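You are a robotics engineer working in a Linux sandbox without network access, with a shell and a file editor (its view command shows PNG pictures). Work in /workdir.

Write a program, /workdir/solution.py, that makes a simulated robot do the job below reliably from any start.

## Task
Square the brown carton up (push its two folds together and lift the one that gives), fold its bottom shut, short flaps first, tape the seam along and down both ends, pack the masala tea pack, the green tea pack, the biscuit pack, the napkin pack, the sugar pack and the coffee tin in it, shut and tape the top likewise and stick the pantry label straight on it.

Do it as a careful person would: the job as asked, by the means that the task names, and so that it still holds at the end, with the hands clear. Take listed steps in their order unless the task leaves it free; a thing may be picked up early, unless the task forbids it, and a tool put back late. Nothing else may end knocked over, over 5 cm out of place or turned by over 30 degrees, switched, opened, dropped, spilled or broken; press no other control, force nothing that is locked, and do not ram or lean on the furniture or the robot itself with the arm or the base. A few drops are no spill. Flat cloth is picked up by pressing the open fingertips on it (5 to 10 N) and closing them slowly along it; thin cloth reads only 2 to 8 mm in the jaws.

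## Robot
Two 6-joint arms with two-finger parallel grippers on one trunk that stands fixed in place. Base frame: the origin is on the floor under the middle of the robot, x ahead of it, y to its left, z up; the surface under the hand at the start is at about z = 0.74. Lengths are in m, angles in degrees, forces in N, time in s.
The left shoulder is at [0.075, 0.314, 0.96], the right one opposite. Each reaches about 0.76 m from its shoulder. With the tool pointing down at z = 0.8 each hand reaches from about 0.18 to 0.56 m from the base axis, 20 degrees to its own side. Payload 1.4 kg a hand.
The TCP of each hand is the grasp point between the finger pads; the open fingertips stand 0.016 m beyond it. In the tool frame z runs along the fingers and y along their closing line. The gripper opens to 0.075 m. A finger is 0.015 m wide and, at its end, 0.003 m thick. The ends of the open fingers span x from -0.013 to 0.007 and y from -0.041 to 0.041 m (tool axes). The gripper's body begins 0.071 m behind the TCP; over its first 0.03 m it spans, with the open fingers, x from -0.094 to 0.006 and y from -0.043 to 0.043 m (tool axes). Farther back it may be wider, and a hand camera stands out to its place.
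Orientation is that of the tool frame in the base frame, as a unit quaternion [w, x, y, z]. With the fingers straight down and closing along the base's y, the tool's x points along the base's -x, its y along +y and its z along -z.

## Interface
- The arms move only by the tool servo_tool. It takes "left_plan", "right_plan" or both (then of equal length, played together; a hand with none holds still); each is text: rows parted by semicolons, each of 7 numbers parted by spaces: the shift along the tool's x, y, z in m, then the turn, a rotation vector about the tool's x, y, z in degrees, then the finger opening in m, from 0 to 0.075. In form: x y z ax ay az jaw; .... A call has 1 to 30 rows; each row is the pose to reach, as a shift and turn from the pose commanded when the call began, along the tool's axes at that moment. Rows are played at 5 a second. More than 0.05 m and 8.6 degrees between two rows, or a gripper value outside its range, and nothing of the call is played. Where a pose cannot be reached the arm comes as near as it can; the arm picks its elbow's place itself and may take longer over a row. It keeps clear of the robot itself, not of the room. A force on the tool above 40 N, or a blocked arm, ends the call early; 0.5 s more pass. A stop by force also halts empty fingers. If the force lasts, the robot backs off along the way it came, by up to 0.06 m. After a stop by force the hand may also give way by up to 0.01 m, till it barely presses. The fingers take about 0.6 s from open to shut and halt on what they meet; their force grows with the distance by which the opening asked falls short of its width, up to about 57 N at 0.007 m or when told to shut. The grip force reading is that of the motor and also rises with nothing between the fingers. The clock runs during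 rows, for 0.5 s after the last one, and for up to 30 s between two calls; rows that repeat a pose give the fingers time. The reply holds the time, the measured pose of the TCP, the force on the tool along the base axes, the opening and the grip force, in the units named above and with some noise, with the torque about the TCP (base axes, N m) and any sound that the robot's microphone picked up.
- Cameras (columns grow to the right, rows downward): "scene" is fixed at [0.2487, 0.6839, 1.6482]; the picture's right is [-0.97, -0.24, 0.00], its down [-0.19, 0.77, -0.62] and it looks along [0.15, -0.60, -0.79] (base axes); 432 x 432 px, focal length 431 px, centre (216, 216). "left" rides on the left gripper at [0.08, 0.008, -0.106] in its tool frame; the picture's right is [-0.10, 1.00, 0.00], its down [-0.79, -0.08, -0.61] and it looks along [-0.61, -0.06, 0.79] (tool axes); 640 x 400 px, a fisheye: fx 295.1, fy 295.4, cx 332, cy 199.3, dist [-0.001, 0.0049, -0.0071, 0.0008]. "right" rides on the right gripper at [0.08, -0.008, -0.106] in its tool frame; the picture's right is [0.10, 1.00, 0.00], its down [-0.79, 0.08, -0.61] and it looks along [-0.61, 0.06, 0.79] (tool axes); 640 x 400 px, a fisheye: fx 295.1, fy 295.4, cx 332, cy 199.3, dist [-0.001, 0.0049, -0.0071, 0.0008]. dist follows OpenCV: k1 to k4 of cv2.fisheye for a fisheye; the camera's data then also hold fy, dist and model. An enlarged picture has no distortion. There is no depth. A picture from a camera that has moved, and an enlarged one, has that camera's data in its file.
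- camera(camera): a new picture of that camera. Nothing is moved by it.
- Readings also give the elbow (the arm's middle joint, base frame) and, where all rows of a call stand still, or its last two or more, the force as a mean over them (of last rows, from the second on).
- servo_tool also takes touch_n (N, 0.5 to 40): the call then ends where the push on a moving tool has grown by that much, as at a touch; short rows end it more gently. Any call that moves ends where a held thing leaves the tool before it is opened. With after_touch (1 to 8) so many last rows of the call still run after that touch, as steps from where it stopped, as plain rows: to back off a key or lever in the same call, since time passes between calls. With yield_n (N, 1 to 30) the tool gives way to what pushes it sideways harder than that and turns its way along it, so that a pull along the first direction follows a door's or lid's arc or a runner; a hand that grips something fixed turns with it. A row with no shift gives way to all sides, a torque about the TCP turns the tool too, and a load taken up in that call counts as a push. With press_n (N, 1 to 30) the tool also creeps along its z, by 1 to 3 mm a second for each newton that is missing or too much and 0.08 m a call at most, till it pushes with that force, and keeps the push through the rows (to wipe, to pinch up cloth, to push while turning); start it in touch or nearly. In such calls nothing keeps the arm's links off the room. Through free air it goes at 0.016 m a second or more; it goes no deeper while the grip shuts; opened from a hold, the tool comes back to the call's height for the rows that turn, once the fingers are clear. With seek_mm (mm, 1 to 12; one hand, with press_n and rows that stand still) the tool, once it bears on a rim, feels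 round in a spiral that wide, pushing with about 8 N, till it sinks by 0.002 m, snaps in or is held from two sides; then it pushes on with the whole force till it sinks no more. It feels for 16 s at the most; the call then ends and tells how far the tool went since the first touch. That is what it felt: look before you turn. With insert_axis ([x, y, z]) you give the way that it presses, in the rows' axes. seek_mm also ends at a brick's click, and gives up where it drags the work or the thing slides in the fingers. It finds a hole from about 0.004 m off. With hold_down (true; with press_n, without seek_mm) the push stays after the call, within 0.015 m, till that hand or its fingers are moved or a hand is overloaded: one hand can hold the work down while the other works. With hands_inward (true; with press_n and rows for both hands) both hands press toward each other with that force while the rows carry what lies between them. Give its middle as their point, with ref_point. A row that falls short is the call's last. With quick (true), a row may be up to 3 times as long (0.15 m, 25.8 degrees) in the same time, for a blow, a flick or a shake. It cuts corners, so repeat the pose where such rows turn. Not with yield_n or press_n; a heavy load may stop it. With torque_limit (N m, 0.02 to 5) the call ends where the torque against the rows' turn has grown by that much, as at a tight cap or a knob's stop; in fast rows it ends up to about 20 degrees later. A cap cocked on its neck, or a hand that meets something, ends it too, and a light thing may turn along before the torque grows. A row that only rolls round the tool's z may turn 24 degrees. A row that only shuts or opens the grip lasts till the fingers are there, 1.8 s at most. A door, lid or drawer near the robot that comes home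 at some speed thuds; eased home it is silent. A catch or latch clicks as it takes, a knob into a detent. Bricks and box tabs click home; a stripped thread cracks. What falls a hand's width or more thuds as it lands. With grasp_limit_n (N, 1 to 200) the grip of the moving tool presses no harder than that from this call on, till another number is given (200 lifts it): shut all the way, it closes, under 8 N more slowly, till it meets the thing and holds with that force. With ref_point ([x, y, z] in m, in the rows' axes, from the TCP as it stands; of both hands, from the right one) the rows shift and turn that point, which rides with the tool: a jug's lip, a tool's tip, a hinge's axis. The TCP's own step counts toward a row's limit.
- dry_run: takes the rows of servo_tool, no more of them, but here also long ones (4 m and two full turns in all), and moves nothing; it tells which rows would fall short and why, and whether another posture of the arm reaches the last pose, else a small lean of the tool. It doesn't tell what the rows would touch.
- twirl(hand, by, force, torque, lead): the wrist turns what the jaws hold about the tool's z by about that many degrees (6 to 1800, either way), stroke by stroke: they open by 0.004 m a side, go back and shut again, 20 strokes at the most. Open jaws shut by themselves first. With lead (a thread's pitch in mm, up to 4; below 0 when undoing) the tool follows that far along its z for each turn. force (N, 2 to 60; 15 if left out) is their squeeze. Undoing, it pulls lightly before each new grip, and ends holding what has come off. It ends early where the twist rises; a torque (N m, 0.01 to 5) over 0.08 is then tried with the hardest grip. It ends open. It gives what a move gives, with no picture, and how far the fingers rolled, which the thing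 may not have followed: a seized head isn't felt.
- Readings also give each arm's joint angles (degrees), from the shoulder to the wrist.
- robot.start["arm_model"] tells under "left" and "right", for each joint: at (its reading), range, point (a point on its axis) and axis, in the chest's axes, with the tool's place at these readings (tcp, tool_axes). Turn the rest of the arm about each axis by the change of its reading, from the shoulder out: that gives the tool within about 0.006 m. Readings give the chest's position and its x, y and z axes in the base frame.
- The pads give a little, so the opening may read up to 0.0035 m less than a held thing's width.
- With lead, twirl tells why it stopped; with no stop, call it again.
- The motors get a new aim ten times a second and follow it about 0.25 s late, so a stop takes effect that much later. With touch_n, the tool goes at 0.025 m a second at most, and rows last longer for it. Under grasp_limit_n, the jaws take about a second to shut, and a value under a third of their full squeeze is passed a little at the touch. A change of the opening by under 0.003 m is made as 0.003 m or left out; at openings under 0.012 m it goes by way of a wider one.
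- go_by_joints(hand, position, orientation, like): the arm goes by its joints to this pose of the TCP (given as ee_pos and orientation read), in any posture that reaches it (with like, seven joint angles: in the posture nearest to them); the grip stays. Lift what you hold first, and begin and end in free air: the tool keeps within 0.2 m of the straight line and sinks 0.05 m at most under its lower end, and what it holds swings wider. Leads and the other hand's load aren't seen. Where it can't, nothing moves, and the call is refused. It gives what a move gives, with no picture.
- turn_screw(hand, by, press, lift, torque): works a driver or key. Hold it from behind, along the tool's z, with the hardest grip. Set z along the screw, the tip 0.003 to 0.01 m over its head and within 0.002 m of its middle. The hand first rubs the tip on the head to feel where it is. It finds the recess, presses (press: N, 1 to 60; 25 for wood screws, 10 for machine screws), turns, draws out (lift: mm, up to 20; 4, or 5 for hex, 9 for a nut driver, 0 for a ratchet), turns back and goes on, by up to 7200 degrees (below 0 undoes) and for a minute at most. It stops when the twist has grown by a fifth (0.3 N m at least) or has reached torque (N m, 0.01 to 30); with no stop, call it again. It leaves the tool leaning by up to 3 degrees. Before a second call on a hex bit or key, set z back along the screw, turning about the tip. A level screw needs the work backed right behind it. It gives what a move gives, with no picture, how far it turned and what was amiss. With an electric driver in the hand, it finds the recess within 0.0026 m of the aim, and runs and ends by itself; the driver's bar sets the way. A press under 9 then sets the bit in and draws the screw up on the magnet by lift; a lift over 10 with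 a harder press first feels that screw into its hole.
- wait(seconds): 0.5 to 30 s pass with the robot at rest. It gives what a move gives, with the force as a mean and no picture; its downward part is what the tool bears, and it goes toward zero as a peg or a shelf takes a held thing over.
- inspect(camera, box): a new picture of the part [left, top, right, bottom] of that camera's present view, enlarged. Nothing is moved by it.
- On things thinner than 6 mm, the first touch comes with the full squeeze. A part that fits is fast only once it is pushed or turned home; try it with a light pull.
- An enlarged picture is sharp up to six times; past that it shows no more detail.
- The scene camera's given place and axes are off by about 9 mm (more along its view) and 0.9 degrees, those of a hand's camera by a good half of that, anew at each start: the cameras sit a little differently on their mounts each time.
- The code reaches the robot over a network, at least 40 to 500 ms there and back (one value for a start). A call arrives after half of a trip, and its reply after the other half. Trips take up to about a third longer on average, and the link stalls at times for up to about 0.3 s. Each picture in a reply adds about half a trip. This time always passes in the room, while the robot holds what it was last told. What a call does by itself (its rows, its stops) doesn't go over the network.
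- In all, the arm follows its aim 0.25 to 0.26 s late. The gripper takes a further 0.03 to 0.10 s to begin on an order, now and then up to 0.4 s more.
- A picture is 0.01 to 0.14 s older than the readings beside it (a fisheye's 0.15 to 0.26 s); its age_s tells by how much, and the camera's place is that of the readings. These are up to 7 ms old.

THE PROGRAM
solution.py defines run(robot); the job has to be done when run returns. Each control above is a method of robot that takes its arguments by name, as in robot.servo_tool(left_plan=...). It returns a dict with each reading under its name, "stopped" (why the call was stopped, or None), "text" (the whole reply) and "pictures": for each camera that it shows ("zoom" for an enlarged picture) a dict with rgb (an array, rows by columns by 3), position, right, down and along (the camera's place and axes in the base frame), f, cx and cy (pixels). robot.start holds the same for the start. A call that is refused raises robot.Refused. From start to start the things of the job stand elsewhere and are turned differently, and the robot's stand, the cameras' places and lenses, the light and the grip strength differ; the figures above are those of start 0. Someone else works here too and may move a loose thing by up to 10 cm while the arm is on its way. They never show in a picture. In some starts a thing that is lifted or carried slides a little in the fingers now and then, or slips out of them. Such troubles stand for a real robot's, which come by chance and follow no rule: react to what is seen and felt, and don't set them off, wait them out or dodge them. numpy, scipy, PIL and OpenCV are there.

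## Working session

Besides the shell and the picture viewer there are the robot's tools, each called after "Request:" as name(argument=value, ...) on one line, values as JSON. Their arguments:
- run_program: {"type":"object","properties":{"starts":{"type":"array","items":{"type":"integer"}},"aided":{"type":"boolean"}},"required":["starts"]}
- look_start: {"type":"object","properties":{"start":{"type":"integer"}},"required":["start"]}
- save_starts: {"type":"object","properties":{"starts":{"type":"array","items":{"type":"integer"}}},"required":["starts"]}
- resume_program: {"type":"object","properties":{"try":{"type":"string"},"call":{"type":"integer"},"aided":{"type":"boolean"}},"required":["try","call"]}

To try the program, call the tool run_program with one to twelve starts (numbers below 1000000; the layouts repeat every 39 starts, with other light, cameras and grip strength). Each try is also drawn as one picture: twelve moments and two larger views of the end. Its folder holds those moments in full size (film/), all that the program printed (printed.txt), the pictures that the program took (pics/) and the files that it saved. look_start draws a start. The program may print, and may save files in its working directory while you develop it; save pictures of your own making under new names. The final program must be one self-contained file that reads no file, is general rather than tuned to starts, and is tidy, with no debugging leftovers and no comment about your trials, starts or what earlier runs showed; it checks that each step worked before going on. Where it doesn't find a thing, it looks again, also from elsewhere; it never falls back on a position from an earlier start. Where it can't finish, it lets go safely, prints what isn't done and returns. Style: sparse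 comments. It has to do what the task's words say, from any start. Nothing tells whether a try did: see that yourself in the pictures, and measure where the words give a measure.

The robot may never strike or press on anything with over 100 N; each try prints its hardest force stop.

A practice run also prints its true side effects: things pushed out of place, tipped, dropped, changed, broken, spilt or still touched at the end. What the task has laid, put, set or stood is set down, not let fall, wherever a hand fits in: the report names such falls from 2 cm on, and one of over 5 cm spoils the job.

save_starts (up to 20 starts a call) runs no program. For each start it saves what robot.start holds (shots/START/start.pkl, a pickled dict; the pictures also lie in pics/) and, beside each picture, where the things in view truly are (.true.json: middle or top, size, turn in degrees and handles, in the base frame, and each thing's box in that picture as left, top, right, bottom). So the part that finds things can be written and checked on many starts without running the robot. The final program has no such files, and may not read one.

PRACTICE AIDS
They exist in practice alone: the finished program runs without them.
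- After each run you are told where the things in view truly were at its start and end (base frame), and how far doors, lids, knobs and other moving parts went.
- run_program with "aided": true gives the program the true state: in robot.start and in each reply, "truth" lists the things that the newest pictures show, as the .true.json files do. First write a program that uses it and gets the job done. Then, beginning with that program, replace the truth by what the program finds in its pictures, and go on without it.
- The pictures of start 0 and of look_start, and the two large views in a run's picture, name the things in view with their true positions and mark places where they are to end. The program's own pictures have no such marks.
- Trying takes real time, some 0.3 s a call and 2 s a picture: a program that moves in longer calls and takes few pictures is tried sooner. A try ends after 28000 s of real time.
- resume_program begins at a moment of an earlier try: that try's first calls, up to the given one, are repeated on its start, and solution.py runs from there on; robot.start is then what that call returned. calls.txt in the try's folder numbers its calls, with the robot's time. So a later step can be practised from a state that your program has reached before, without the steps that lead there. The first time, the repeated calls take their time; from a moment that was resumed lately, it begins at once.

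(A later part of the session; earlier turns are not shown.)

```bash
cd /workdir && cat src/a_base.py src/a_view.py src/b_motion.py src/c_calibrate.py
```

```text
import functools
import itertools
import math

import cv2
import numpy as np
from scipy.linalg import block_diag
from scipy.optimize import least_squares
from scipy.sparse import coo_matrix
from scipy.sparse.csgraph import connected_components
from scipy.spatial.transform import Rotation

TABLE = 0.74
OPEN = 0.075
HANDS = ('left', 'right')
X, Y, Z = np.eye(3)
TIP = np.array([-0.003, 0, 0.016])


def vec(*a):
    return np.array(a, float)


def unit(v):
    return np.asarray(v, float) / np.linalg.norm(v)


def cross(a, b):
    return vec(a[1] * b[2] - a[2] * b[1], a[2] * b[0] - a[0] * b[2], a[0] * b[1] - a[1] * b[0])


def sind(a):
    return math.sin(math.radians(a))


def cosd(a):
    return math.cos(math.radians(a))


def rot(axis, degrees):
    return Rotation.from_rotvec(unit(axis) * math.radians(degrees)).as_matrix()


def rotvec(R):
    return Rotation.from_matrix(R).as_rotvec()


def from_rotvec(w):
    return Rotation.from_rotvec(w).as_matrix()


def angle(Ra, Rb):
    return math.degrees(np.linalg.norm(rotvec(Ra.T @ Rb)))


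def frame(z, x=None, y=None):
    """Axes with the given z and, as nearly as possible, the given x or y."""
    z = unit(z)
    y = unit(cross(z, x)) if y is None else unit(y - z * (z @ y))
    return np.column_stack([cross(y, z), y, z])


def leaned(azimuth=0.0, tilt=0.0, roll=0.0):
    """Fingers down, then tilted so that they point toward the azimuth."""
    return rot(Z, azimuth) @ rot(Y, -tilt) @ frame(-Z, x=-X) @ rot(Z, roll)


def skew(v):
    return np.cross(np.eye(3), np.asarray(v)[..., None, :])


def wrap(a, period=360.0):
    return (a + period / 2) % period - period / 2


class Pose:
    def __init__(self, p, R=None):
        self.p = np.array(p, float)
        self.R = np.eye(3) if R is None else np.array(R, float)

    def __matmul__(self, other):
        if isinstance(other, Pose):
            return Pose(self.p + self.R @ other.p, self.R @ other.R)
        return np.asarray(other, float) @ self.R.T + self.p

    def inv(self):
        return Pose(-self.R.T @ self.p, self.R.T)

    def shifted(self, d):
        return Pose(self.p + d, self.R)

    def toward(self, other, t):
        return Pose(self.p + t * (other.p - self.p), self.R @ from_rotvec(t * rotvec(self.R.T @ other.R)))

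    def __repr__(self):
        return f'{np.round(self.p, 4).tolist()} x{np.round(self.R[:, 0], 2).tolist()} z{np.round(self.R[:, 2], 2).tolist()}'


class Arm:
    """Closed-form inverse kinematics, with the lengths taken from the robot's own arm model."""
    USED = [0, 1, 3, 4, 5, 6]
    STIFFNESS = vec(80, 80, 80, 10, 10, 10)

    def __init__(self, model, chest):
        q = np.array(model['at'], float)[self.USED]
        self.lo, self.hi = np.array(model['range'], float)[self.USED].T
        p = np.array(model['point'], float)[self.USED] + chest
        a = np.array([unit(model['axis'][i]) for i in self.USED])
        tool = Pose(np.array(model['tcp']) + chest, frame(model['tool_axes'][2], x=model['tool_axes'][0]))
        wrist = p[4] + a[4] * ((p[5] - p[4]) @ a[4])
        self.side = -np.sign(a[0][2])
        self.base = vec(p[0][0], p[0][1], p[1][2])
        self.offset = np.linalg.norm(p[1] - self.base)
        self.upper, self.fore, self.link = (np.linalg.norm(d) for d in (p[2] - p[1], p[3] - p[2], wrist - p[3]))
        self.wrist = tool.inv() @ wrist
        self.crook = q[1] + q[2] - math.degrees(math.acos((p[3] - p[2])[2] / self.fore))
        self.zero, self.stand = np.zeros(6), Pose(0 * Z)

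    def misread(self, q):
        """By how much the joints truly stand beyond their readings: zero errors, sag and play."""
        pose, points, axes = self.chain(q)
        torque = (axes * np.cross(pose @ vec(-0.035, 0, -0.11) - points, -6.9 * Z)).sum(1)
        torque[1] += axes[1] @ cross(points[2] + points[3] - 2 * points[1], -14 * Z)
        return self.zero + vec(0, 0.05, 0.08, 0.27, 0.65, 0.5) * torque + vec(0, 0, 0, 0.04, 0.08, 0.1) * np.tanh(torque / 0.05)

    def true(self, read):
        q = self.solve(read)[0]
        return self.stand @ self.chain(q + self.misread(q))[0] @ self.chain(q)[0].inv() @ read

    def read(self, true):
        true = self.stand.inv() @ true
        q = self.solve(true)[0]
        return self.chain(q - self.misread(q))[0] @ self.chain(q)[0].inv() @ true

    def solve(self, pose):
        """Joint angles for a pose and their least distance from the limits (below 0: out of reach)."""
        w = pose @ self.wrist - self.base
        heading = math.atan2(w[1], w[0])
        c, s = math.cos(heading), math.sin(heading)
        x, _, z = (pose.R.T @ np.array([[c, -s, 0], [s, c, 0], [0, 0, 1]]))
        pitch = math.atan2(z[0], z[2]) % (2 * math.pi)
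        yaw = math.asin(max(-1.0, min(1.0, z[1])))
        b = vec(-math.cos(pitch), 0, math.sin(pitch))
        roll = math.atan2(cross(x, -b) @ z, -x @ b)
        r = math.hypot(w[0], w[1]) - self.offset - self.link * math.sin(pitch)
        h = w[2] - self.link * math.cos(pitch)
        k = (r * r + h * h - self.upper ** 2 - self.fore ** 2) / (2 * self.upper * self.fore)
        bend = math.acos(max(-1.0, min(1.0, k)))
        lift = math.atan2(r, h) - math.atan2(self.fore * math.sin(bend), self.upper + self.fore * math.cos(bend))
        q = np.degrees([-self.side * heading, lift, bend, pitch - lift - bend, self.side * yaw, self.side * roll])
        q += (0, 0, self.crook, -self.crook, 90, 0)
        return q, min((q - self.zero - self.lo).min(), (self.hi - q + self.zero).min(), 150 * (0.985 - k))

    def within(self, q, margin):
        return np.clip(q, self.lo + self.zero + margin, self.hi + self.zero - margin)

    def margin(self, *poses):
        return min(self.solve(p)[1] for p in poses)

    def nearest(self, pose):
        q, margin = self.solve(pose)
        return pose if margin > 2.5 else self.chain(self.within(np.maximum(q, (-999, -999, 25, -999, -999, -999)), 2.5))[0]

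    def chain(self, q):
        """The tool's pose, the joints' places and their axes."""
        heading, lift, bend, wrist, yaw, roll = np.radians(q - (0, 0, self.crook, -self.crook, 90, 0))
        heading, yaw, roll = -self.side * heading, self.side * yaw, self.side * roll
        r, n = vec(math.cos(heading), math.sin(heading), 0), vec(-math.sin(heading), math.cos(heading), 0)
        points = [self.base, self.base + self.offset * r]
        for pitch, length in ((lift, self.upper), (lift + bend, self.fore), (lift + bend + wrist, self.link)):
            a = math.sin(pitch) * r + math.cos(pitch) * Z
            points.append(points[-1] + length * a)
        b = cross(a, n)
        z = math.cos(yaw) * a + math.sin(yaw) * n
        R = frame(z, x=math.sin(roll) * cross(z, b) - math.cos(roll) * b)
        axes = [-self.side * Z, n, n, n, self.side * b, -self.side * z]
        return Pose(points[-1] - R @ self.wrist, R), np.array(points + points[-1:]), np.array(axes)

    def forward(self, q):
        """The tool's pose and the Jacobian (6 x 6, per radian, about the TCP)."""
        pose, points, axes = self.chain(q)
        return pose, np.vstack([np.cross(axes, pose.p - points).T, axes.T])

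    def give(self, pose, direction):
        """How far the TCP yields for each newton in this direction."""
        J = self.forward(self.solve(pose)[0])[1][:3]
        return np.linalg.norm(J @ (direction @ J / self.STIFFNESS))

    def balls(self, q, shape):
        """Balls (x, y, z, radius) that cover the hand of this shape and the arm from the elbow on."""
        pose, points, _ = self.chain(q)
        links = np.vstack([np.linspace(points[2], points[3], 6), np.linspace(points[3], points[4], 3)[1:]])
        return np.vstack([np.c_[pose @ shape[:, :3], shape[:, 3]], np.c_[links, np.full(len(links), 0.042)]])

    def braced(self, pose, loads):
        """The command under which the soft joints rest at this pose with these (point, force) loads on the hand."""
        q = self.solve(pose)[0]
        reached, J = self.forward(q)
        torque = sum(J.T @ np.r_[f, cross(p - pose.p, f)] for p, f in loads)
        bend = torque / self.STIFFNESS
        bend *= min(1.0, 0.08 / (np.linalg.norm(J[:3] @ bend) + 1e-9))
        return self.chain(q - np.degrees(bend))[0] @ reached.inv() @ pose


def finger_points(jaw):
    rows = [(0.016, -0.013, 0.003), (0.004, -0.022, 0.004), (-0.008, -0.033, 0.006), (-0.021, -0.045, 0.009),
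            (-0.035, -0.060, 0.014), (-0.053, -0.100, 0.024)]
    return np.array([(x, s * (jaw / 2 + t * w), z) for z, back, t in rows for s in (1, -1)
                     for x, w in ((0.007, 1), ((0.007 + back) / 2, 1), (back, 0.4 if z < 0.01 else 1))])


FINGERS = finger_points(0.0)


def against(point, normal, R):
    """The pose in which the shut fingertips touch a face at this point."""
    return Pose(point - R @ TIP - normal * ((FINGERS[:6] - TIP) @ R.T @ normal).min(), R)


@functools.lru_cache
def hand_shape(jaw):
    """Balls (x, y, z, radius) in the tool frame: fingers, rails, motor and camera."""
    fingers = finger_points(jaw)
    rails = [(x, y, -0.075, 0.016) for x in (-0.085, -0.06, -0.035, -0.009) for y in (-0.034, 0, 0.034)]
    motor = [(-0.044, 0, z, 0.032) for z in (-0.11, -0.14, -0.17, -0.195)]
    camera = [(0.02, 0, -0.115, 0.012), (0.05, 0, -0.125, 0.012), (0.085, 0, -0.12, 0.022)]
    return np.vstack([np.c_[fingers, np.zeros(len(fingers))], rails, motor, camera])


def gap(balls, boxes):
    """The least distance from balls to boxes, each given as (pose, half sizes)."""
    if not boxes:
        return 1.0
    p, R, half = (np.array(a) for a in zip(*[(pose.p, pose.R, size) for pose, size in boxes]))
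    d = np.abs((balls[None, :, :3] - p[:, None]) @ R) - half[:, None]
    return (np.linalg.norm(np.maximum(d, 0), axis=2) + np.minimum(d.max(2), 0) - balls[:, 3]).min()


def gap_between(a, b):
    return (np.linalg.norm(a[:, None, :3] - b[None, :, :3], axis=2) - a[:, 3:] - b[:, 3]).min()


class View:
    """A picture and the camera that took it."""

    def __init__(self, picture):
        self.rgb = np.ascontiguousarray(picture['rgb'][..., :3])
        self.pose = Pose(picture['position'], frame(picture['along'], x=picture['right']))
        self.f = vec(picture['f'], picture.get('fy', picture['f']))
        self.c = vec(picture['cx'], picture['cy'])
        self.k = np.array(picture['dist'], float) if picture.get('model') == 'fisheye' else None

    def bend(self, t):
        s = t * t
        return t * (1 + s * (self.k[0] + s * (self.k[1] + s * (self.k[2] + s * self.k[3]))))

    def project(self, points, pose=None):
        pose = pose or self.pose
        v = (np.asarray(points, float) - pose.p) @ pose.R
        if self.k is None:
            return v[..., :2] / np.maximum(v[..., 2:], 1e-3) * self.f + self.c
        r = np.linalg.norm(v[..., :2], axis=-1, keepdims=True) + 1e-12
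        return v[..., :2] / r * self.bend(np.minimum(np.arctan2(r, v[..., 2:]), 1.5)) * self.f + self.c

    def rays(self, pixels):
        m = (np.asarray(pixels, float) - self.c) / self.f
        if self.k is None:
            v = np.concatenate([m, np.ones_like(m[..., :1])], -1)
            return v / np.linalg.norm(v, axis=-1, keepdims=True) @ self.pose.R.T
        r = np.linalg.norm(m, axis=-1, keepdims=True) + 1e-12
        t = r.copy()
        for _ in range(6):
            t += r - self.bend(t)
        return np.concatenate([m / r * np.sin(t), np.cos(t)], -1) @ self.pose.R.T

    def on_level(self, pixels, z):
        d = self.rays(pixels)
        return self.pose.p + d * ((z - self.pose.p[2]) / np.minimum(d[..., 2:], -1e-3))

    def sample(self, points, image=None):
        px = self.project(points).astype(np.float32)
        return cv2.remap(self.rgb if image is None else image, px[..., 0], px[..., 1], cv2.INTER_LINEAR)


FRAME = [(Pose([0.5, 0, TABLE - 0.1]), vec(0.45, 1, 0.1)), (Pose([0.0, 0, 0.872]), vec(0.158, 0.45, 0.023)),
         (Pose([-0.04, 0, 1.3]), vec(0.03, 0.04, 0.5))] + [(Pose([0.06, y, 0.95]), vec(0.05, 0.05, 0.06)) for y in (0.3, -0.3)]


class Failed(Exception):
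    pass


class Rig:
    """Both arms: keeps the commanded poses and turns waypoints into rows."""

    def __init__(self, robot):
        self.robot = robot
        self.last, self.ended = robot.start, None
        chest = np.array(robot.start['chest position'])
        self.arm = {h: Arm(robot.start['arm_model'][h], chest) for h in HANDS}
        self.given = {h: self.reading(h).inv() @ View(robot.start['pictures'][h]).pose for h in HANDS}
        self.mount = dict(self.given)
        self.sent = {h: self.reading(h) for h in HANDS}
        self.cmd = {h: self.pose(h) for h in HANDS}
        self.jaw = {h: min(OPEN, self.width(h)) for h in HANDS}
        self.load = {h: None for h in HANDS}
        self.feel()

    def feel(self):
        self.balls = {h: self.arm[h].balls(self.joints(h), self.shape(h)) for h in HANDS}

    def pose(self, hand):
        return self.arm[hand].true(self.reading(hand))

    def reading(self, hand):
        w, x, y, z = self.last[hand + '_orientation']
        return Pose(self.last[hand + '_ee_pos'], Rotation.from_quat([x, y, z, w]).as_matrix())

    def joints(self, hand):
        return self.arm[hand].solve(self.pose(hand))[0]

    def width(self, hand):
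        return self.last[hand + '_gripper_width']

    def force(self, hand):
        return np.array(self.last[hand + '_wrist_force'])

    def move(self, left=None, right=None, speed=0.15, spin=40.0, **options):
        """Each hand gets a list of waypoints: a pose, an opening, or (pose, opening). Both lists are played in step."""
        plans = {h: p if isinstance(p, list) else [p] for h, p in (('left', left), ('right', right)) if p is not None}
        rows = {h: [] for h in plans}
        at = {h: (self.cmd[h], self.jaw[h]) for h in plans}
        for k in range(max(len(p) for p in plans.values())):
            goal, n = {}, 1
            for h, plan in plans.items():
                w = plan[k] if k < len(plan) else None
                goal[h] = at[h] if w is None else w if isinstance(w, tuple) else (w, at[h][1]) if isinstance(w, Pose) else (at[h][0], w)
                n = max(n, np.linalg.norm(goal[h][0].p - at[h][0].p) / (0.2 * min(speed, 0.235)),
                        angle(goal[h][0].R, at[h][0].R) / (0.2 * min(spin, 41.0)))
            n = math.ceil(n - 1e-6)
            for h in plans:
                (a, ja), (b, jb) = at[h], goal[h]
                rows[h] += [(self.arm[h].nearest(a.toward(b, i / n)), ja + (jb - ja) * i / n) for i in range(1, n + 1)]
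            at = goal
        rows = self.smoothed(rows)
        total = len(next(iter(rows.values())))
        size = math.ceil(total / math.ceil(total / 30))
        for first in range(0, total, size):
            if self.play({h: r[first:first + size] for h, r in rows.items()}, **options):
                break
        return self.ended

    def smoothed(self, rows):
        """Splits the steps that have grown too long where a pose was out of reach."""
        out = {h: [(self.cmd[h], None)] for h in rows}
< truncated lines 356-357 >
...r h, row in zip(rows, step)}
            n = math.ceil(max(max(np.linalg.norm(b.p - a.p) / 0.048, angle(a.R, b.R) / 8.3, 0.1) for a, b, _ in ends.values()))
            for h, (a, b, jaw) in ends.items():
                out[h] += [(a.toward(b, i / n), jaw) for i in range(1, n + 1)]
        return {h: r[1:] for h, r in out.items()}

    def play(self, rows, **options):
        for h, part in rows.items():
            back = self.sent[h].inv()
            steps = [(back @ self.arm[h].read(pose), jaw) for pose, jaw in part]
            options[h + '_plan'] = '; '.join(
                ' '.join(f'{v:.5f}' for v in (*s.p, *np.degrees(rotvec(s.R)), min(max(jaw, 0), OPEN))) for s, jaw in steps)
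        self.last = self.robot.servo_tool(**options)
        self.ended = self.last['stopped'] or next((f'{k}: {v}' for k, v in self.last.items() if 'out of reach' in k), None)
        for h, part in rows.items():
            self.cmd[h], self.jaw[h] = part[-1]
            self.sent[h] = self.arm[h].read(self.cmd[h])
            if self.ended:
                self.rebase(h)
        self.feel()
        return self.ended

    def rebase(self, hand):
        self.cmd[hand], self.sent[hand] = self.pose(hand), self.reading(hand)

    def shape(self, hand, jaw=None):
        own = hand_shape(self.jaw[hand] if jaw is None else jaw)
        return own if self.load[hand] is None else np.vstack([own, self.load[hand]])

    def room(self, hand, q, boxes, shape=None):
        """How far the arm at these joint angles stays from the boxes, the robot and the other arm."""
        other = HANDS[hand == 'left']
        balls = self.arm[hand].balls(q, self.shape(hand) if shape is None else shape)
        return min(gap(balls, boxes + FRAME), gap_between(balls, self.balls[other]) - 0.01)

    def clearance(self, hand, pose, boxes, jaw=0.0, tips=True):
        """The room that the hand has at this pose, or -1 out of reach. Its fingertips may be at the table."""
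        q, reach = self.arm[hand].solve(pose)
        if reach < 4:
            return -1.0
        balls = self.arm[hand].balls(q, hand_shape(jaw))
        return min(gap(balls if tips else balls[18:], boxes), gap(balls[18:], FRAME))

    def travel(self, hand, goal, boxes, jaw=None, speed=0.2, spin=40.0):
        """Goes to a pose by the joints, round whatever is in the way."""
        arm, jaw = self.arm[hand], self.jaw[hand] if jaw is None else jaw
        shape = self.shape(hand, max(jaw, self.jaw[hand]))
        a, b = (arm.within(arm.solve(p)[0], 1) for p in (self.cmd[hand], goal))
        ends = [self.room(hand, q, boxes, shape) - 0.003 for q in (a, b)]

        def steps(*way):
            return np.vstack([np.linspace(p, q, int(np.abs(q - p).max() / 4) + 2)[1:] for p, q in zip(way, way[1:])])

        def short(way, limit):
            worst = 0.0
            for q in steps(*way)[::-1]:
                wanted = min(0.025, *[end + 0.0006 * np.abs(q - p).max() for end, p in zip(ends, (a, b))])
                worst = max(worst, wanted - self.room(hand, q, boxes, shape))
                if worst > limit:
                    break
            return worst

        way, worst = (a, b), short((a, b), 1.0)
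        random = np.random.default_rng(0)
        for k in range(400):
            if worst <= 0:
                break
            spread = (10 + k / 10) * random.normal(size=6) + vec(0, -0.5, -0.5, 0, 0, 0) * (10 + k / 10)
            vias = [(a + b) / 2 + spread] if k % 2 else [a + spread * random.random(), b + spread * random.random()]
            trial = (a, *[arm.within(q, 3) for q in vias], b)
            if all(arm.margin(arm.chain(q)[0]) > 0 and q[2] > 35 for q in trial[1:-1]) and (lack := short(trial, worst)) < worst:
                way, worst = trial, lack
        if worst > 0.02:
            raise Failed(f'no free way for the {hand} hand')
        poses = [arm.chain(q)[0] for q in steps(*way)[1:-1:2]] + [goal]
        self.move(**{hand: [(p, jaw) for p in poses]}, speed=speed, spin=spin)
        astray = np.linalg.norm(self.pose(hand).p - goal.p) > 0.007 or angle(self.pose(hand).R, goal.R) > 2.5
        if astray and not self.ended and self.load[hand] is None:
            self.rebase(hand)
            self.move(**{hand: goal}, speed=0.08)
        return self.ended

    def settle(self, hand, goal, weights=(1, 1, 1), within=0.002):
        """Makes up for friction and sag till the hand stands at the goal. Returns what it added to the command."""
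        for _ in range(3):
            miss = (goal.p - self.pose(hand).p) * weights
            if np.linalg.norm(miss) < within or np.linalg.norm(self.cmd[hand].p + miss - goal.p) > 0.03:
                break
            self.move(**{hand: self.cmd[hand].shifted(0.9 * miss)}, speed=0.05)
        return self.cmd[hand].p - goal.p

    def wait(self, seconds):
        self.last = self.robot.wait(seconds=seconds)

    def touch(self, hand, direction, reach, step=0.005):
        """Steps along a direction till the hand no longer follows. False if nothing was met."""
        start, stuck = self.cmd[hand], 0.0
        for k in range(1, round(reach / step) + 1):
            before = self.pose(hand).p
            self.move(**{hand: start.shifted(k * step * direction)}, speed=0.05)
            went = (self.pose(hand).p - before) @ direction
            stuck = stuck + step - went if went < 0.5 * step else 0.0
            if self.ended or stuck > 0.0065 and k > 2:
                return True
        return False

    def look(self, hand):
        view = View(self.robot.camera(camera=hand)['pictures'][hand])
        view.hand, view.jaw, view.read = hand, self.width(hand), view.pose @ self.given[hand].inv()
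        return self.place(view)

    def place(self, view):
        """Gives a hand's picture the true pose of its camera and a mask of what the gripper leaves free."""
        mount = self.mount[view.hand]
        view.pose = self.arm[view.hand].true(view.read) @ mount
        rows, columns = np.indices(view.rgb.shape[:2])
        hidden = (np.hypot(columns - view.c[0], rows - view.c[1]) > 308).astype(np.uint8)
        fingers = finger_points(view.jaw)
        body = [(x, y, z) for x in (-0.098, 0.008) for y in np.linspace(-0.05, 0.05, 5) for z in (-0.068, -0.085, -0.16)]
        for part in [np.vstack([fingers[s * fingers[:, 1] > 0], (0.008, s * (view.jaw / 2 + 0.032), -0.058)]) for s in (1, -1)] + [body]:
            cv2.fillConvexPoly(hidden, cv2.convexHull(np.round(view.project(part, mount)).astype(np.int32)), 1)
        view.free = cv2.dilate(hidden, np.ones((7, 7), np.uint8)) == 0
        return view


SURVEY = [(0.24, -0.01, 1.08, -15, 30, -45), (0.25, -0.04, 1.11, -45, 30, -30), (0.40, -0.02, 1.08, -30, 30, 0),
          (0.37, 0.12, 0.90, -30, 60, 45), (0.23, 0.24, 1.02, 15, 10, 15), (0.24, 0.43, 1.09, 0, 30, 30),
          (0.31, 0.46, 1.01, -15, 40, -45)]
UNKNOWN = [(Pose([0.5, 0, 0.75]), vec(0.4, 0.9, 0.07)), (Pose([0.86, 0, 0.9]), vec(0.32, 0.9, 0.13))]


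def sided(hand, x, y, z, azimuth, tilt, roll):
    """A pose of the left hand, or its mirror image for the right one."""
    s = 1 if hand == 'left' else -1
    return Pose([x, s * y, z], leaned(s * azimuth, tilt, s * roll))


def tracks(views):
    """Features seen in several pictures: for each sighting the picture, the feature and the ray in the camera's axes."""
    sift, found = cv2.SIFT_create(1500, contrastThreshold=0.02), []
    for view in views:
        mask = cv2.erode(view.free.astype(np.uint8), np.ones((19, 19), np.uint8))
        points, marks = sift.detectAndCompute(cv2.cvtColor(view.rgb, cv2.COLOR_RGB2GRAY), mask)
        rays = view.rays(np.array([p.pt for p in points]) - 0.25)
        found.append((np.sqrt(marks / marks.sum(1, keepdims=True)), rays, rays @ view.pose.R))
    first = np.cumsum([0] + [len(f[0]) for f in found])
    links = []
    for i, j in itertools.combinations(range(len(views)), 2):
        likeness = found[i][0] @ found[j][0].T
        b, apart = likeness.argmax(1), np.maximum(1 - np.sort(likeness, 1)[:, -2:], 0)
        plane = np.cross(found[i][1], found[j][1][b]) @ unit(views[j].pose.p - views[i].pose.p)
        a = np.flatnonzero((apart[:, 1] < 0.64 * apart[:, 0]) & (likeness.argmax(0)[b] == np.arange(len(b))) & (np.abs(plane) < 0.25))
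        if len(a) >= 10:
            ra, rb = found[i][2][a], found[j][2][b[a]]
            fits = cv2.findEssentialMat(ra[:, :2] / ra[:, 2:], rb[:, :2] / rb[:, 2:], np.eye(3), cv2.RANSAC, 0.999, 0.004)[1]
            if fits is not None and fits.sum() >= 10:
                links += [(first[i] + k, first[j] + b[k]) for k in a[fits[:, 0] > 0]]
    if len(links) < 100:
        raise Failed('the cameras see too little to check the arms by')
    group = connected_components(coo_matrix((np.ones(len(links)), np.array(links).T), (first[-1],) * 2), directed=False)[1]
    camera = np.repeat(np.arange(len(views)), np.diff(first))
    count = np.zeros((group.max() + 1, len(views)), int)
    np.add.at(count, (group, camera), 1)
    keep = ((count.sum(1) >= 2) & (count.max(1) == 1))[group]
    return camera[keep], np.unique(group[keep], return_inverse=True)[1], np.vstack([f[2] for f in found])[keep]


def fingertips(rig, views):
    """Both fingertips in the tool frame, with the rays to them in the camera's axes."""
    view, pairs = views[0], []
    grey = np.percentile([v.rgb.max(2) for v in views], 70, axis=0).astype(np.float32)
    for s in (1, -1):
        tip = vec(0.007, s * (view.jaw / 2 + 0.0015), 0.016)
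        corner = np.round(view.project(tip, rig.mount[view.hand])).astype(int) - 35
        patch = cv2.resize(grey[corner[1]:corner[1] + 90, corner[0]:corner[0] + 70], None, fx=4, fy=4, interpolation=cv2.INTER_CUBIC)
        dark = patch < 0.45 * np.percentile(patch, 4) + 0.55 * np.percentile(patch, 40)
        parts = cv2.connectedComponents(dark.astype(np.uint8))[1]
        rows, columns = np.nonzero(parts == np.bincount(parts[dark]).argmax())
        end = rows < rows.min() + 8
        pairs.append((tip, view.rays(corner + vec(columns[end].mean(), rows.min()) / 4 - 0.375) @ view.pose.R))
    return pairs


def lowest(pose, jaw=0.0):
    """The fingertip corner that is nearest to the table."""
    corners = pose @ finger_points(jaw)[:6]
    return corners[corners[:, 2].argmin()]


def calibrate(rig, views, touches=()):
    """Fits the arms' and the cameras' errors to pictures and to touches of the table. Returns the points that were seen."""
    camera, point, ray = tracks(views)
    tips = {h: fingertips(rig, [v for v in views if v.hand == h and v.jaw > 0.07]) for h in HANDS}
    n, m = len(views), point.max() + 1
    spread = np.r_[np.radians([1.0, 0.6, 0.7, 2.5, 2, 2]), [0.005] * 3, [0.007] * 3, [0.005] * 3, [0.007] * 3]
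    prior = np.r_[spread, spread, np.tile([0.001] * 3 + [0.0025] * 3, n)] ** -2.0
    x, places = np.zeros(len(prior)), None

    def summed(terms, *index, shape):
        total = np.zeros(shape + terms.shape[1:])
        np.add.at(total, index, terms)
        return total

    def sway(hand, tool, place):
        """How a place on the hand shifts and turns with the errors of its arm."""
        arm, k, D = rig.arm[hand], 18 * (hand == 'right'), np.zeros((6, len(x)))
        D[:, k:k + 6] = np.block([[np.eye(3), -skew(place - tool.p)], [np.zeros((3, 3)), np.eye(3)]]) @ arm.forward(arm.solve(tool)[0])[1]
        D[:, k + 6:k + 12] = np.block([[np.eye(3), -skew(place - arm.base)], [np.zeros((3, 3)), np.eye(3)]])
        return D

    for step in range(36):
        H, g, A = np.diag(prior), -prior * x, np.c_[np.zeros((6 * n, 36)), np.eye(6 * n)]
        for k, h in ((0, 'left'), (18, 'right')):
            arm = rig.arm[h]
            arm.zero, arm.stand = np.degrees(x[k:k + 6]), Pose(arm.base + x[k + 6:k + 9], from_rotvec(x[k + 9:k + 12])) @ Pose(-arm.base)
            rig.mount[h] = rig.given[h] @ Pose(x[k + 12:k + 15], from_rotvec(x[k + 15:k + 18]))
            for tip, seen in tips[h]:
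                t = rig.mount[h].inv() @ tip
                J = (np.eye(3) - np.outer(seen, seen)) @ np.c_[-np.eye(3), skew(t)] / 0.0005
                H[k + 12:k + 18, k + 12:k + 18] += J.T @ J
                g[k + 12:k + 18] -= J.T @ t / 0.0005
        for hand, read in touches:
            tool = rig.arm[hand].true(read)
            J, sunk = sway(hand, tool, lowest(tool))[2], TABLE - lowest(tool)[2]
            weight = 1 / (0.001 ** 2 + (step > 10) * sunk ** 2 / 4)
            H, g = H + weight * np.outer(J, J), g + weight * sunk * J
        P, R = np.zeros((n, 3)), np.zeros((n, 3, 3))
        for i, view in enumerate(views):
            tool, k, slack = rig.arm[view.hand].true(view.read), 18 * (view.hand == 'right'), x[36 + 6 * i:42 + 6 * i]
            eye = tool @ rig.mount[view.hand]
            A[6 * i:6 * i + 6] += sway(view.hand, tool, eye.p)
            A[6 * i:6 * i + 6, k + 12:k + 18] = np.kron(np.eye(2), eye.R)
            P[i], R[i] = eye.p + slack[:3], from_rotvec(slack[3:]) @ eye.R
        sight = np.einsum('nij,nj->ni', R[camera], ray)
        if places is None:
            across = np.eye(3) - sight[:, :, None] * sight[:, None]
            places = np.linalg.solve(summed(across, point, shape=(m,)) + 0.003 * np.eye(3),
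                                     summed(across @ P[camera, :, None], point, shape=(m,)) + 0.003 * vec(0.6, 0, 0.8)[:, None])[..., 0]
        d = places[point] - P[camera]
        far = np.linalg.norm(d, axis=1)[:, None]
        miss, scale = d / far - sight, max(0.08 * 0.85 ** step, 0.002)
        weight = 1 / (scale ** 2 + (miss ** 2).sum(1))[:, None, None]
        Jp = (np.eye(3) - d[:, :, None] * d[:, None] / far[..., None] ** 2) / far[..., None]
        Jc = np.concatenate([-Jp, skew(sight)], 2)
        Tc, Tp = weight * Jc.transpose(0, 2, 1), weight * Jp
        V = np.linalg.inv(summed(Tp @ Jp, point, shape=(m,)) + 30 * np.eye(3))
        W = summed(Tc @ Jp, point, camera, shape=(m, n)).reshape(m, 6 * n, 3)
        gp, WV = -summed(Tp @ miss[..., None], point, shape=(m,)), W @ V
        S = block_diag(*summed(Tc @ Jc, camera, shape=(n,))) - np.tensordot(WV, W, ([0, 2], [0, 2]))
        gc = -summed(Tc @ miss[..., None], camera, shape=(n,)).ravel() - (WV @ gp).sum(0)[:, 0]
        dx = np.linalg.solve(H + A.T @ S @ A, g + A.T @ gc)
        x += dx
        places += (V @ (gp - (A @ dx @ W)[..., None]))[..., 0]
    for h in HANDS:
        rig.cmd[h] = rig.arm[h].true(rig.sent[h])
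    for view in views:
        rig.place(view)
    sharp = np.linalg.norm(miss, axis=1) < 0.005
    return places[np.bincount(point, sharp) >= 3]


def survey(rig):
    """Each hand takes pictures of the table from a round of postures and ends at its own side."""
    views = []
    for hand in HANDS:
        rig.travel(hand, sided(hand, *SURVEY[-1]), UNKNOWN, jaw=OPEN)
    for hand in HANDS:
        for posture in SURVEY:
            rig.travel(hand, sided(hand, *posture), UNKNOWN)
            views.append(rig.look(hand))
    return views
```

```bash
cd /workdir && cat src/d_vision.py src/e_carton.py src/f_scene.py
```

```text
# Colours are (log red/green, log blue/green) against the table's grey: two ends of a range and its width.
TINTS = {'grey': ((0.03, -0.04), (-0.04, 0.06), 0.07), 'card': ((0.2, -0.27), (0.32, -0.47), 0.08),
         'red': ((0.35, -0.14), (1.3, -0.12), 0.17), 'green': ((-0.2, -0.25), (-0.7, -0.55), 0.11),
         'orange': ((0.42, -0.58), (0.58, -1.2), 0.09), 'yellow': ((0.18, -0.62), (0.26, -1.4), 0.08),
         'blue': ((-0.16, 0.22), (-0.6, 0.55), 0.1)}
CORNERS = np.array(list(itertools.product((-1, 1), repeat=3)), float)
TABLETOP = np.stack(np.meshgrid(np.arange(0.14, 0.92, 0.005), np.arange(-0.76, 0.56, 0.005), [0.0], indexing='ij'), -1)[:, :, 0]


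def table_colour(views):
    """The median colour of the bare table in these pictures."""
    points = TABLETOP[24:100:2, 50:230:2] + TABLE * Z
    colours = np.vstack([v.sample(points)[v.sample(points, v.free.astype(np.uint8)) > 0] for v in views]).astype(float)
    return np.median(colours[np.ptp(colours, axis=1) < 0.3 * colours.max(1)], axis=0)


class Patch(View):
    """Part of a hand's picture, sorted by colour: round a point without distortion, or on given points."""

    def __init__(self, view, grey, centre=None, radius=None, size=128, points=None):
        if points is None:
            d = centre - view.pose.p
            R, spread = frame(d, x=view.pose.R[:, 0]), min(radius / math.sqrt(max(d @ d - radius ** 2, 1e-6)), 2.0)
            super().__init__(dict(rgb=view.rgb, position=view.pose.p, along=R[:, 2], right=R[:, 0], f=size / 2 / spread, cx=size / 2, cy=size / 2))
            points = view.pose.p + self.rays(np.stack(np.indices((size, size))[::-1], -1))
        self.rgb = view.sample(points, cv2.GaussianBlur(view.rgb, (0, 0), 0.6))
        self.free = view.sample(points, view.free.astype(np.float32)) > 0.99
        logs = np.log((self.rgb + 6.0) / (grey + 6.0))
        self.tint = logs[..., ::2] - logs[..., 1:2]
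        self.light = logs[..., 1]
        self.dark = np.clip((-0.75 - logs.max(2)) / 0.2 + 0.5, 0, 1)
        plain = self.free & (self.like('grey') > 0.5) & (self.dark < 0.5)
        self.light = self.light - (np.clip(np.median(self.light[plain]), -0.3, 0.2) if plain.sum() > 200 else 0)
        self.white = np.clip((self.light - 0.13) / 0.14, 0, 1) * (np.linalg.norm(self.tint, axis=2) < 0.3)
        self.table = self.like('grey') * (1 - self.white) * np.clip((self.light + 0.6) / 0.3, 0, 1)

    def like(self, *names):
        """For each pixel, from 0 to 1, whether it has one of these colours."""
        total = 0
        for name in names:
            a, b, width = map(np.array, TINTS[name])
            t = np.clip((self.tint - a) @ (b - a) / ((b - a) @ (b - a)), 0, 1)
            total = np.maximum(total, np.clip(1.5 - np.linalg.norm(self.tint - a - t[..., None] * (b - a), axis=2) / width, 0, 1))
        return total

    def cover(self, parts):
        mask = np.zeros(self.free.shape, np.uint8)
        for part in parts:
            cv2.fillConvexPoly(mask, cv2.convexHull(np.clip(self.project(part) * 16, -1e5, 1e5).astype(np.int32)), 1, shift=4)
        return mask


def climb(score, x, step, finest=0.05):
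    """Pattern search for the highest score."""
    x, step, best, size = np.array(x, float), np.array(step, float), score(x), 1.0
    random = np.random.default_rng(0)
    while size > finest:
        before = best
        for d in np.vstack([np.eye(len(x)), random.normal(size=(len(x), len(x))) * 0.6]) * step * size:
            for sign in (1, -1):
                moved = False
                while (s := score(x + sign * d)) > best:
                    x, best, moved = x + sign * d, s, True
                if moved:
                    break
        size *= 0.5 if best <= before + 1e-4 * abs(before) else 0.9
    return x, best


class Fit:
    """Moves a shape of convex parts till it covers the most evidence (+1 for the thing, -1 against it, 0 unknown)."""

    def __init__(self, patches, evidence, shape, starts, step, prior=None):
        maps = [(evidence(p) * p.free).astype(np.float32) for p in patches]
        area = sum(p.cover(shape(starts[0])).sum() for p in patches) + 1.0

        def score(x):
            parts = shape(x)
            return sum(np.vdot(p.cover(parts), m) for p, m in zip(patches, maps)) / area - (prior(x) if prior else 0)

        starts = sorted(starts, key=score, reverse=True)[:3]
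        rough = max((climb(score, x, step, 0.4) for x in starts), key=lambda r: r[1])[0]
        self.x = climb(score, rough, np.array(step) / 2, 0.07)[0]
        inside = [p.cover(shape(self.x)) for p in patches]
        ring = [cv2.dilate(c, np.ones((9, 9), np.uint8)) - cv2.dilate(c, np.ones((3, 3), np.uint8)) for c in inside]
        mean = lambda masks: sum(np.vdot(c, m) for c, m in zip(masks, maps)) / (sum(np.vdot(c, np.abs(m)) for c, m in zip(masks, maps)) + 30)
        self.inside, self.quality = mean(inside), (mean(inside) - mean(ring)) / 2


def flat(x, z):
    return Pose([x[0], x[1], z], rot(Z, x[2]))


def yaw_of(pose):
    return math.degrees(math.atan2(pose.R[1, 0], pose.R[0, 0]))


def box_of(pose, part):
    return pose @ Pose((part.max(0) + part.min(0)) / 2), np.ptp(part, axis=0) / 2


def drum(radius, low, high, centre=(0, 0)):
    return np.array([(centre[0] + radius * cosd(a), centre[1] + radius * sind(a), z) for a in range(0, 360, 20) for z in (low, high)])


def block(low, high):
    return (vec(*low) + high) / 2 + CORNERS * (vec(*high) - low) / 2


class Sight:
    """A set of pictures in which things are looked for."""

    def __init__(self, rig, views):
        self.views, self.grey = views, rig.grey
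        self.levels = {}

    def worth(self, view, points):
        d = view.pose.p - points
        far = np.linalg.norm(d, axis=-1)
        return view.sample(points, view.free.astype(np.float32)) * np.clip(d[..., 2] / far, 0.05, 1) / np.maximum(far, 0.25)

    def patches(self, centre, radius, size=128, most=4):
        points = centre + 0.5 * radius * CORNERS[None] * (1, 1, 0.3)
        worth = [(w > 0).mean() ** 2 * w.mean() for w in (self.worth(v, points) for v in self.views)]
        chosen = [self.views[k] for k in np.argsort(worth)[::-1][:most] if worth[k] >= 0.2 * max(worth)]
        return [Patch(v, self.grey[v.hand], centre, radius, size) for v in chosen]

    def plan(self, z, measure):
        """A map of the table at this height with the mean, over the pictures, of what the measure gives."""
        if z not in self.levels:
            points = TABLETOP + z * Z
            self.levels[z] = [(Patch(v, self.grey[v.hand], points=points), self.worth(v, points) ** 2) for v in self.views]
        return sum(measure(p) * w for p, w in self.levels[z]) / (sum(w for _, w in self.levels[z]) + 0.3)


def peaks(plan, width, count=3):
    plan = cv2.GaussianBlur(plan, (0, 0), width / 0.005)
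    found = []
    for _ in range(count):
        at = TABLETOP.reshape(-1, 3)[plan.argmax()]
        if found and plan.max() < 0.3 * found[0][1]:
            break
        found.append((at[:2], plan.max()))
        plan = plan * (np.linalg.norm(TABLETOP - at, axis=2) > 3 * width)
    return [at for at, _ in found]


def outside(boxes, margin=0.0):
    """The cells of the table's map that lie under none of these boxes."""
    taken = np.zeros(TABLETOP.shape[:2], np.uint8)
    for pose, half in boxes:
        cells = (pose @ (CORNERS * (half + margin)) - TABLETOP[0, 0])[:, 1::-1] / 0.005
        cv2.fillConvexPoly(taken, cv2.convexHull(np.round(cells * 8).astype(np.int32)), 1, shift=3)
    return taken == 0


def search(sight, evidence, shape, places, yaws, z, radius, size=128, step=0.01):
    """The best fit of a shape that rests on the table, from any of these places and turns."""
    fits = [Fit(sight.patches(vec(*at[:2], z), radius, size), evidence, lambda x: [flat(x, z) @ part for part in shape],
                [vec(*at[:2], yaw) for yaw in yaws], (step, step, 10)) for at in places]
    best = max(fits, key=lambda f: f.quality)
    return flat(best.x, z), best.quality


TIN = 'coffee tin'
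GOODS = {'masala tea pack': ('red', vec(0.085, 0.046, 0.040)), 'green tea pack': ('green', vec(0.085, 0.046, 0.040)),
         'biscuit pack': ('orange', vec(0.090, 0.040, 0.030)), TIN: ('yellow', vec(0.050, 0.050, 0.041)),
         'sugar pack': ('blue', vec(0.062, 0.042, 0.034)), 'napkin pack': ('blue', vec(0.088, 0.050, 0.026))}
GUN_HEIGHT, LABEL_HEIGHT = TABLE + 0.029, 0.815
GUN = [drum(0.053, -0.024, 0.024), block((-0.19, -0.039, -0.015), (-0.062, -0.015, 0.015))]
GUN_HEAD = block((0.04, -0.072, -0.027), (0.118, 0, 0.027))
SHEET_TOP = 0.011
SHEET = [block((-0.1355, -0.2965, 0), (0.1355, 0.1265, SHEET_TOP))]
LABEL, FEEDER = block((-0.057, -0.038, 0), (0.057, 0.038, 0)), block((-0.034, -0.059, -0.075), (0.086, 0.059, 0))


def find_good(sight, name, taken=(), near=None):
    """A good on the table or, if its last pose is given, near that and at that height."""
    colour, size = GOODS[name]
    pale = name not in (TIN, 'biscuit pack')
    z = TABLE + size[2] / 2 if near is None else near.p[2]

    def evidence(p):
        return np.maximum(p.like(colour), pale * p.white) - p.table - p.like('card') * (0.3 if colour == 'red' else 1)

    shape = [drum(size[0] / 2, -size[2] / 2, size[2] / 2) if name == TIN else CORNERS * size / 2]
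    if near is not None:
        pose, quality = search(sight, evidence, shape, [near.p], yaw_of(near) + vec(-30, -15, 0, 15, 30), z, 0.08, 128, 0.006)
        if quality > 0.65:
            return pose, quality
    plan = sight.plan(round(z, 2) + 0.01, lambda p: p.like(colour)) * outside(taken, 0.008)
    if name == 'napkin pack':
        plan = sight.plan(round(z, 2) + 0.01, lambda p: p.white) * np.minimum(cv2.GaussianBlur(plan, (0, 0), 4), 0.05) * outside(taken, 0.015)
    plan = plan * (1 if near is None else np.linalg.norm(TABLETOP[..., :2] - near.p[:2], axis=2) < 0.15)
    return search(sight, evidence, shape, peaks(plan, 0.015), range(0, 180, 20), z, 0.085, 96, 0.008)


def find_gun(sight, taken=()):
    ring = cv2.GaussianBlur(sight.plan(TABLE + 0.05, lambda p: p.like('orange')), (0, 0), 7)
    plan = sight.plan(TABLE + 0.05, lambda p: p.like('red')) * ring * outside(taken) * (TABLETOP[..., 1] < -0.1)
    return search(sight, lambda p: p.like('red', 'orange') - p.table - p.like('card'), GUN, peaks(plan, 0.025, 2),
                  range(0, 360, 10), GUN_HEIGHT, 0.22, 192)


def find_sheet(sight):
    centre = peaks(sight.plan(TABLE + 0.005, lambda p: p.like('card')), 0.08, 1)[0]
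    pose, quality = search(sight, lambda p: 2 * p.like('card') - 1 + p.dark, [SHEET[0] + 0.085 * Y], [centre], range(-80, 91, 10), TABLE, 0.3, 256)
    return pose @ Pose(0.085 * Y), quality


def find_label(sight, near=None):
    if near is None:
        dark = cv2.GaussianBlur(sight.plan(LABEL_HEIGHT, lambda p: p.dark), (0, 0), 9)
        plan = sight.plan(LABEL_HEIGHT, lambda p: p.white) * dark * (TABLETOP[..., 0] > 0.4) * (TABLETOP[..., 1] < 0)
    places = peaks(plan, 0.025, 2) if near is None else [near]
    return search(sight, lambda p: 2 * np.clip(p.light / 0.3 + 0.5, 0, 1) - 1, [LABEL], places, range(-80, 91, 10), LABEL_HEIGHT, 0.085, 128, 0.008)


LONG, WIDE, HIGH, FLAP, CARD = 0.2535, 0.1735, 0.101, 0.085, 0.0035
SIDES = ('near', 'far', 'left', 'right')
LYING = rot(Y, -90)


class Carton:
    """Its frame is at the middle of the rim that is up or faces the robot: z out of that end, y along the long walls."""

    def __init__(self, pose, skew=0.0, flaps=None, shut=False):
        self.pose, self.skew, self.shut = pose, skew, shut
        self.flaps = dict.fromkeys(SIDES, 0.0) | (flaps or {})
        self.depth = HIGH + (2 * CARD if shut else FLAP)

    def at(self, pose):
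        return Carton(pose, self.skew, self.flaps, self.shut)

    def moved(self, dx, dy, turn):
        return self.at(Pose(self.pose.p + (dx, dy, 0), rot(Z, turn) @ self.pose.R))

    def middle(self):
        return self.pose @ (-HIGH / 2 * Z)

    def yaw(self):
        return math.degrees(math.atan2(-self.pose.R[0, 1], self.pose.R[1, 1]))

    def hinge(self, side):
        """The middle of a wall's rim, the outward direction and half the wall's length."""
        x, y, z = self.pose.R.T
        across = cosd(self.skew) * x + sind(self.skew) * y
        s = 1 if side in ('far', 'left') else -1
        if side in ('near', 'far'):
            return self.pose.p + s * WIDE / 2 * across, s * x, LONG / 2
        return self.pose.p + s * LONG / 2 * y, s * cross(z, across), WIDE / 2

    def boxes(self, but=None):
        boxes, z = [], self.pose.R[:, 2]
        for side in SIDES:
            middle, out, half = self.hinge(side)
            boxes.append((Pose(middle - self.depth / 2 * z, frame(z, x=out)), vec(0.002, half, self.depth / 2)))
            up = cosd(self.flaps[side]) * z - sind(self.flaps[side]) * out
            if side != but:
                boxes.append((Pose(middle + FLAP / 2 * up, frame(up, y=cross(z, out))), vec(0.002, half, FLAP / 2)))
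        return boxes

    def outline(self):
        """The convex parts that make up what is seen of it."""
        parts, rim, z = [], [], self.pose.R[:, 2]
        for side in SIDES:
            middle, out, half = self.hinge(side)
            ends = middle + CARD / 2 * out + np.outer((1, -1), cross(z, out)) * half
            parts.append(np.vstack([ends, ends + FLAP * (cosd(self.flaps[side]) * z - sind(self.flaps[side]) * out)]))
            rim += [ends, ends - self.depth * z]
        return parts + [np.vstack(rim)]


def find_carton(sight, guess, skew=False, flaps=()):
    """Fits the carton's outline, and with it its skew and the angles of these flaps."""
    def carton(x):
        c = guess.moved(*x[:3])
        c.flaps.update(zip(flaps, x[4:]))
        if skew:
            c.skew = x[3]
            c.pose.p[2] += WIDE / 2 * (cosd(c.skew) - cosd(guess.skew)) * c.pose.R[2, 0]
        return c

    patches = sight.patches(guess.middle(), 0.24, 288, 6)
    rest = [guess.skew] + [guess.flaps[side] for side in flaps]
    fit = Fit(patches, lambda p: 2 * p.like('card') - 1 + p.dark * (1 - p.like('card')), lambda x: carton(x).outline(),
              [[dx, dy, turn] + rest for dx, dy in ((0, 0), (0.04, 0), (-0.04, 0), (0, 0.04), (0, -0.04)) for turn in (0, -12, 12)],
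              [0.01, 0.01, 4, 4 * skew] + [10] * len(flaps), lambda x: 1e-7 * np.sum((x[3:] - np.array(rest)) ** 2))
    return carton(fit.x), fit.quality


def find_placard(points):
    """A box round the leaning board at the back, from the points seen on it."""
    points = points[(points[:, 2] > 0.79) & (points[:, 2] < 1.02) & (points[:, 0] > 0.5) & (points[:, 0] < 1.0) & (np.abs(points[:, 1] - 0.05) < 0.42)]
    if len(points) < 20:
        return []
    terms = np.c_[np.ones(len(points)), points[:, 1:] - (0, TABLE)]
    plane = least_squares(lambda c: (terms @ c - points[:, 0]) / 0.003, (np.median(points[:, 0]) - 0.06, 0, 0.4), loss='cauchy').x
    on = points[np.abs(terms @ plane - points[:, 0]) < 0.008]
    y = np.percentile(on[:, 1], (2, 98)).mean()
    foot = Pose([plane[0] + plane[1] * y, y, TABLE], frame(vec(plane[2], 0, 1), y=vec(plane[1], 1, 0)))
    return [box_of(foot, block((0, -0.225, 0), (0.1, 0.225, 0.3)))]


class Scene:
    """Where the things on the table are."""

    def __init__(self, rig, views, points):
        sight = Sight(rig, views)
        self.fixed, self.goods, self.carton = find_placard(points), {}, None
        self.sheet, self.gun, self.label = None, None, None
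        self.sheet = self.sure('carton', find_sheet(sight))
        self.gun = self.sure('tape gun', find_gun(sight, self.boxes()))
        self.label = self.sure('label', find_label(sight))
        self.fixed.append(box_of(self.label, FEEDER))
        for name in GOODS:
            self.goods[name] = self.sure(name, find_good(sight, name, self.boxes()))
        corners = np.vstack([pose @ (CORNERS * half) for pose, half in self.boxes()[len(self.fixed):]])
        self.low, self.high = corners[:, :2].min(0), corners[:, :2].max(0)
        bare = sight.plan(TABLE, lambda p: p.table)[30:90].mean(0) > 0.5
        self.high[1] = max(y for y, ok in zip(TABLETOP[0, :, 1], bare) if y < self.high[1] + (0.16 if ok else 0.0))
        self.low[0] = max(self.low[0], 0.19)

    @staticmethod
    def sure(name, found):
        if found[1] < 0.5:
            raise Failed(f'the {name} was not found')
        return found[0]

    def boxes(self, *but):
        boxes = list(self.fixed) + [(pose, GOODS[name][1] / 2) for name, pose in self.goods.items() if name not in but]
        if self.sheet is not None and 'carton' not in but:
            boxes.append(box_of(self.sheet, SHEET[0]))
        if self.carton is not None and 'carton' not in but:
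            boxes += self.carton.boxes()
        if self.gun is not None and 'gun' not in but:
            boxes += [box_of(self.gun, part) for part in GUN + [GUN_HEAD]]
        if self.label is not None:
            boxes.append(box_of(self.label, LABEL))
        return boxes

    def on_sheet(self, point, margin=0.0):
        return self.sheet is not None and gap(np.r_[point[:2], TABLE, 0][None], [(box_of(self.sheet, SHEET[0])[0], vec(0.1355, 0.2115, 1))]) < -margin

    def inland(self, points):
        """How far points lie within the part of the table that is known to bear things."""
        return np.minimum(points[..., :2] - self.low, self.high - points[..., :2]).min(-1)


def rest(rig, scene, *hands):
    for hand in hands or HANDS:
        if np.linalg.norm(rig.cmd[hand].p - sided(hand, *SURVEY[-1]).p) > 0.01:
            rig.travel(hand, sided(hand, *SURVEY[-1]), scene.boxes(), jaw=OPEN if rig.load[hand] is None else None)


def overview(rig, scene):
    rest(rig, scene)
    return Sight(rig, [rig.look(hand) for hand in HANDS])


def see_carton(rig, scene, **free):
    for sight in (overview, look_round):
        carton, quality = find_carton(sight(rig, scene), scene.carton, **free)
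        if quality > 0.7:
            scene.carton = carton
            return carton
    raise Failed('the carton does not stand as it should')


def see_sheet(rig, scene):
    for sight in (overview, look_round):
        pose, quality = find_sheet(sight(rig, scene))
        if quality > 0.7:
            scene.sheet = pose
            return pose
    raise Failed('the flat carton was lost')


def look_round(rig, scene, postures=(1, 2, 4, 6)):
    """New pictures of the whole table."""
    views = []
    rest(rig, scene)
    for hand in HANDS:
        for pose in (sided(hand, *SURVEY[k]) for k in postures):
            if rig.clearance(hand, pose, scene.boxes(), OPEN) > 0.02:
                rig.travel(hand, pose, scene.boxes(), jaw=OPEN)
                views.append(rig.look(hand))
    return Sight(rig, views)


def reaching(rig, hand, point, tilts=(0, 10, 20, 30, 40, 50), roll=0):
    """The most upright pose with the TCP at this point that is well within reach."""
    d = point - rig.arm[hand].base
    poses = [Pose(point, leaned(math.degrees(math.atan2(d[1], d[0])), tilt, roll)) for tilt in tilts]
    return next((p for p in poses if rig.arm[hand].margin(p, p.shifted(0.06 * Z)) > 8), None)


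def feel_table(rig, scene):
    """Each hand touches the bare table at three places far apart."""
    touches, views, boxes = [], [], scene.boxes()
    for hand in HANDS:
        spots = [reaching(rig, hand, p + (TABLE + 0.016) * Z, (0, 10, 20)) for p in TABLETOP[::4, ::4][outside(boxes, 0.032)[::4, ::4]]
                 if scene.inland(p) > 0.015 and p[0] > 0.24]
        spots = [p for p in spots if p and rig.room(hand, rig.arm[hand].solve(p.shifted(0.03 * Z))[0], boxes, hand_shape(0.0)) > 0.022][::2]
        if len(spots) < 3:
            continue
        for spot in max(itertools.combinations(spots[::1 + len(spots) // 40], 3), key=lambda c: abs(cross(c[1].p - c[0].p, c[2].p - c[0].p)[2])):
            rig.travel(hand, spot.shifted(0.05 * Z), boxes, jaw=0.0)
            views.append(rig.look(hand))
            rig.move(**{hand: spot.shifted(0.016 * Z)}, speed=0.08)
            if rig.touch(hand, -Z, 0.045):
                touches.append((hand, rig.reading(hand)))
            rig.move(**{hand: spot.shifted(0.06 * Z)})
        rest(rig, scene, hand)
    return touches, views


def take_stock(rig):
    views = survey(rig)
    points = calibrate(rig, views)
    rig.grey = {h: table_colour([v for v in views if v.hand == h]) for h in HANDS}
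    touches, more = feel_table(rig, Scene(rig, views, points))
    return Scene(rig, views + more, calibrate(rig, views + more, touches))
```

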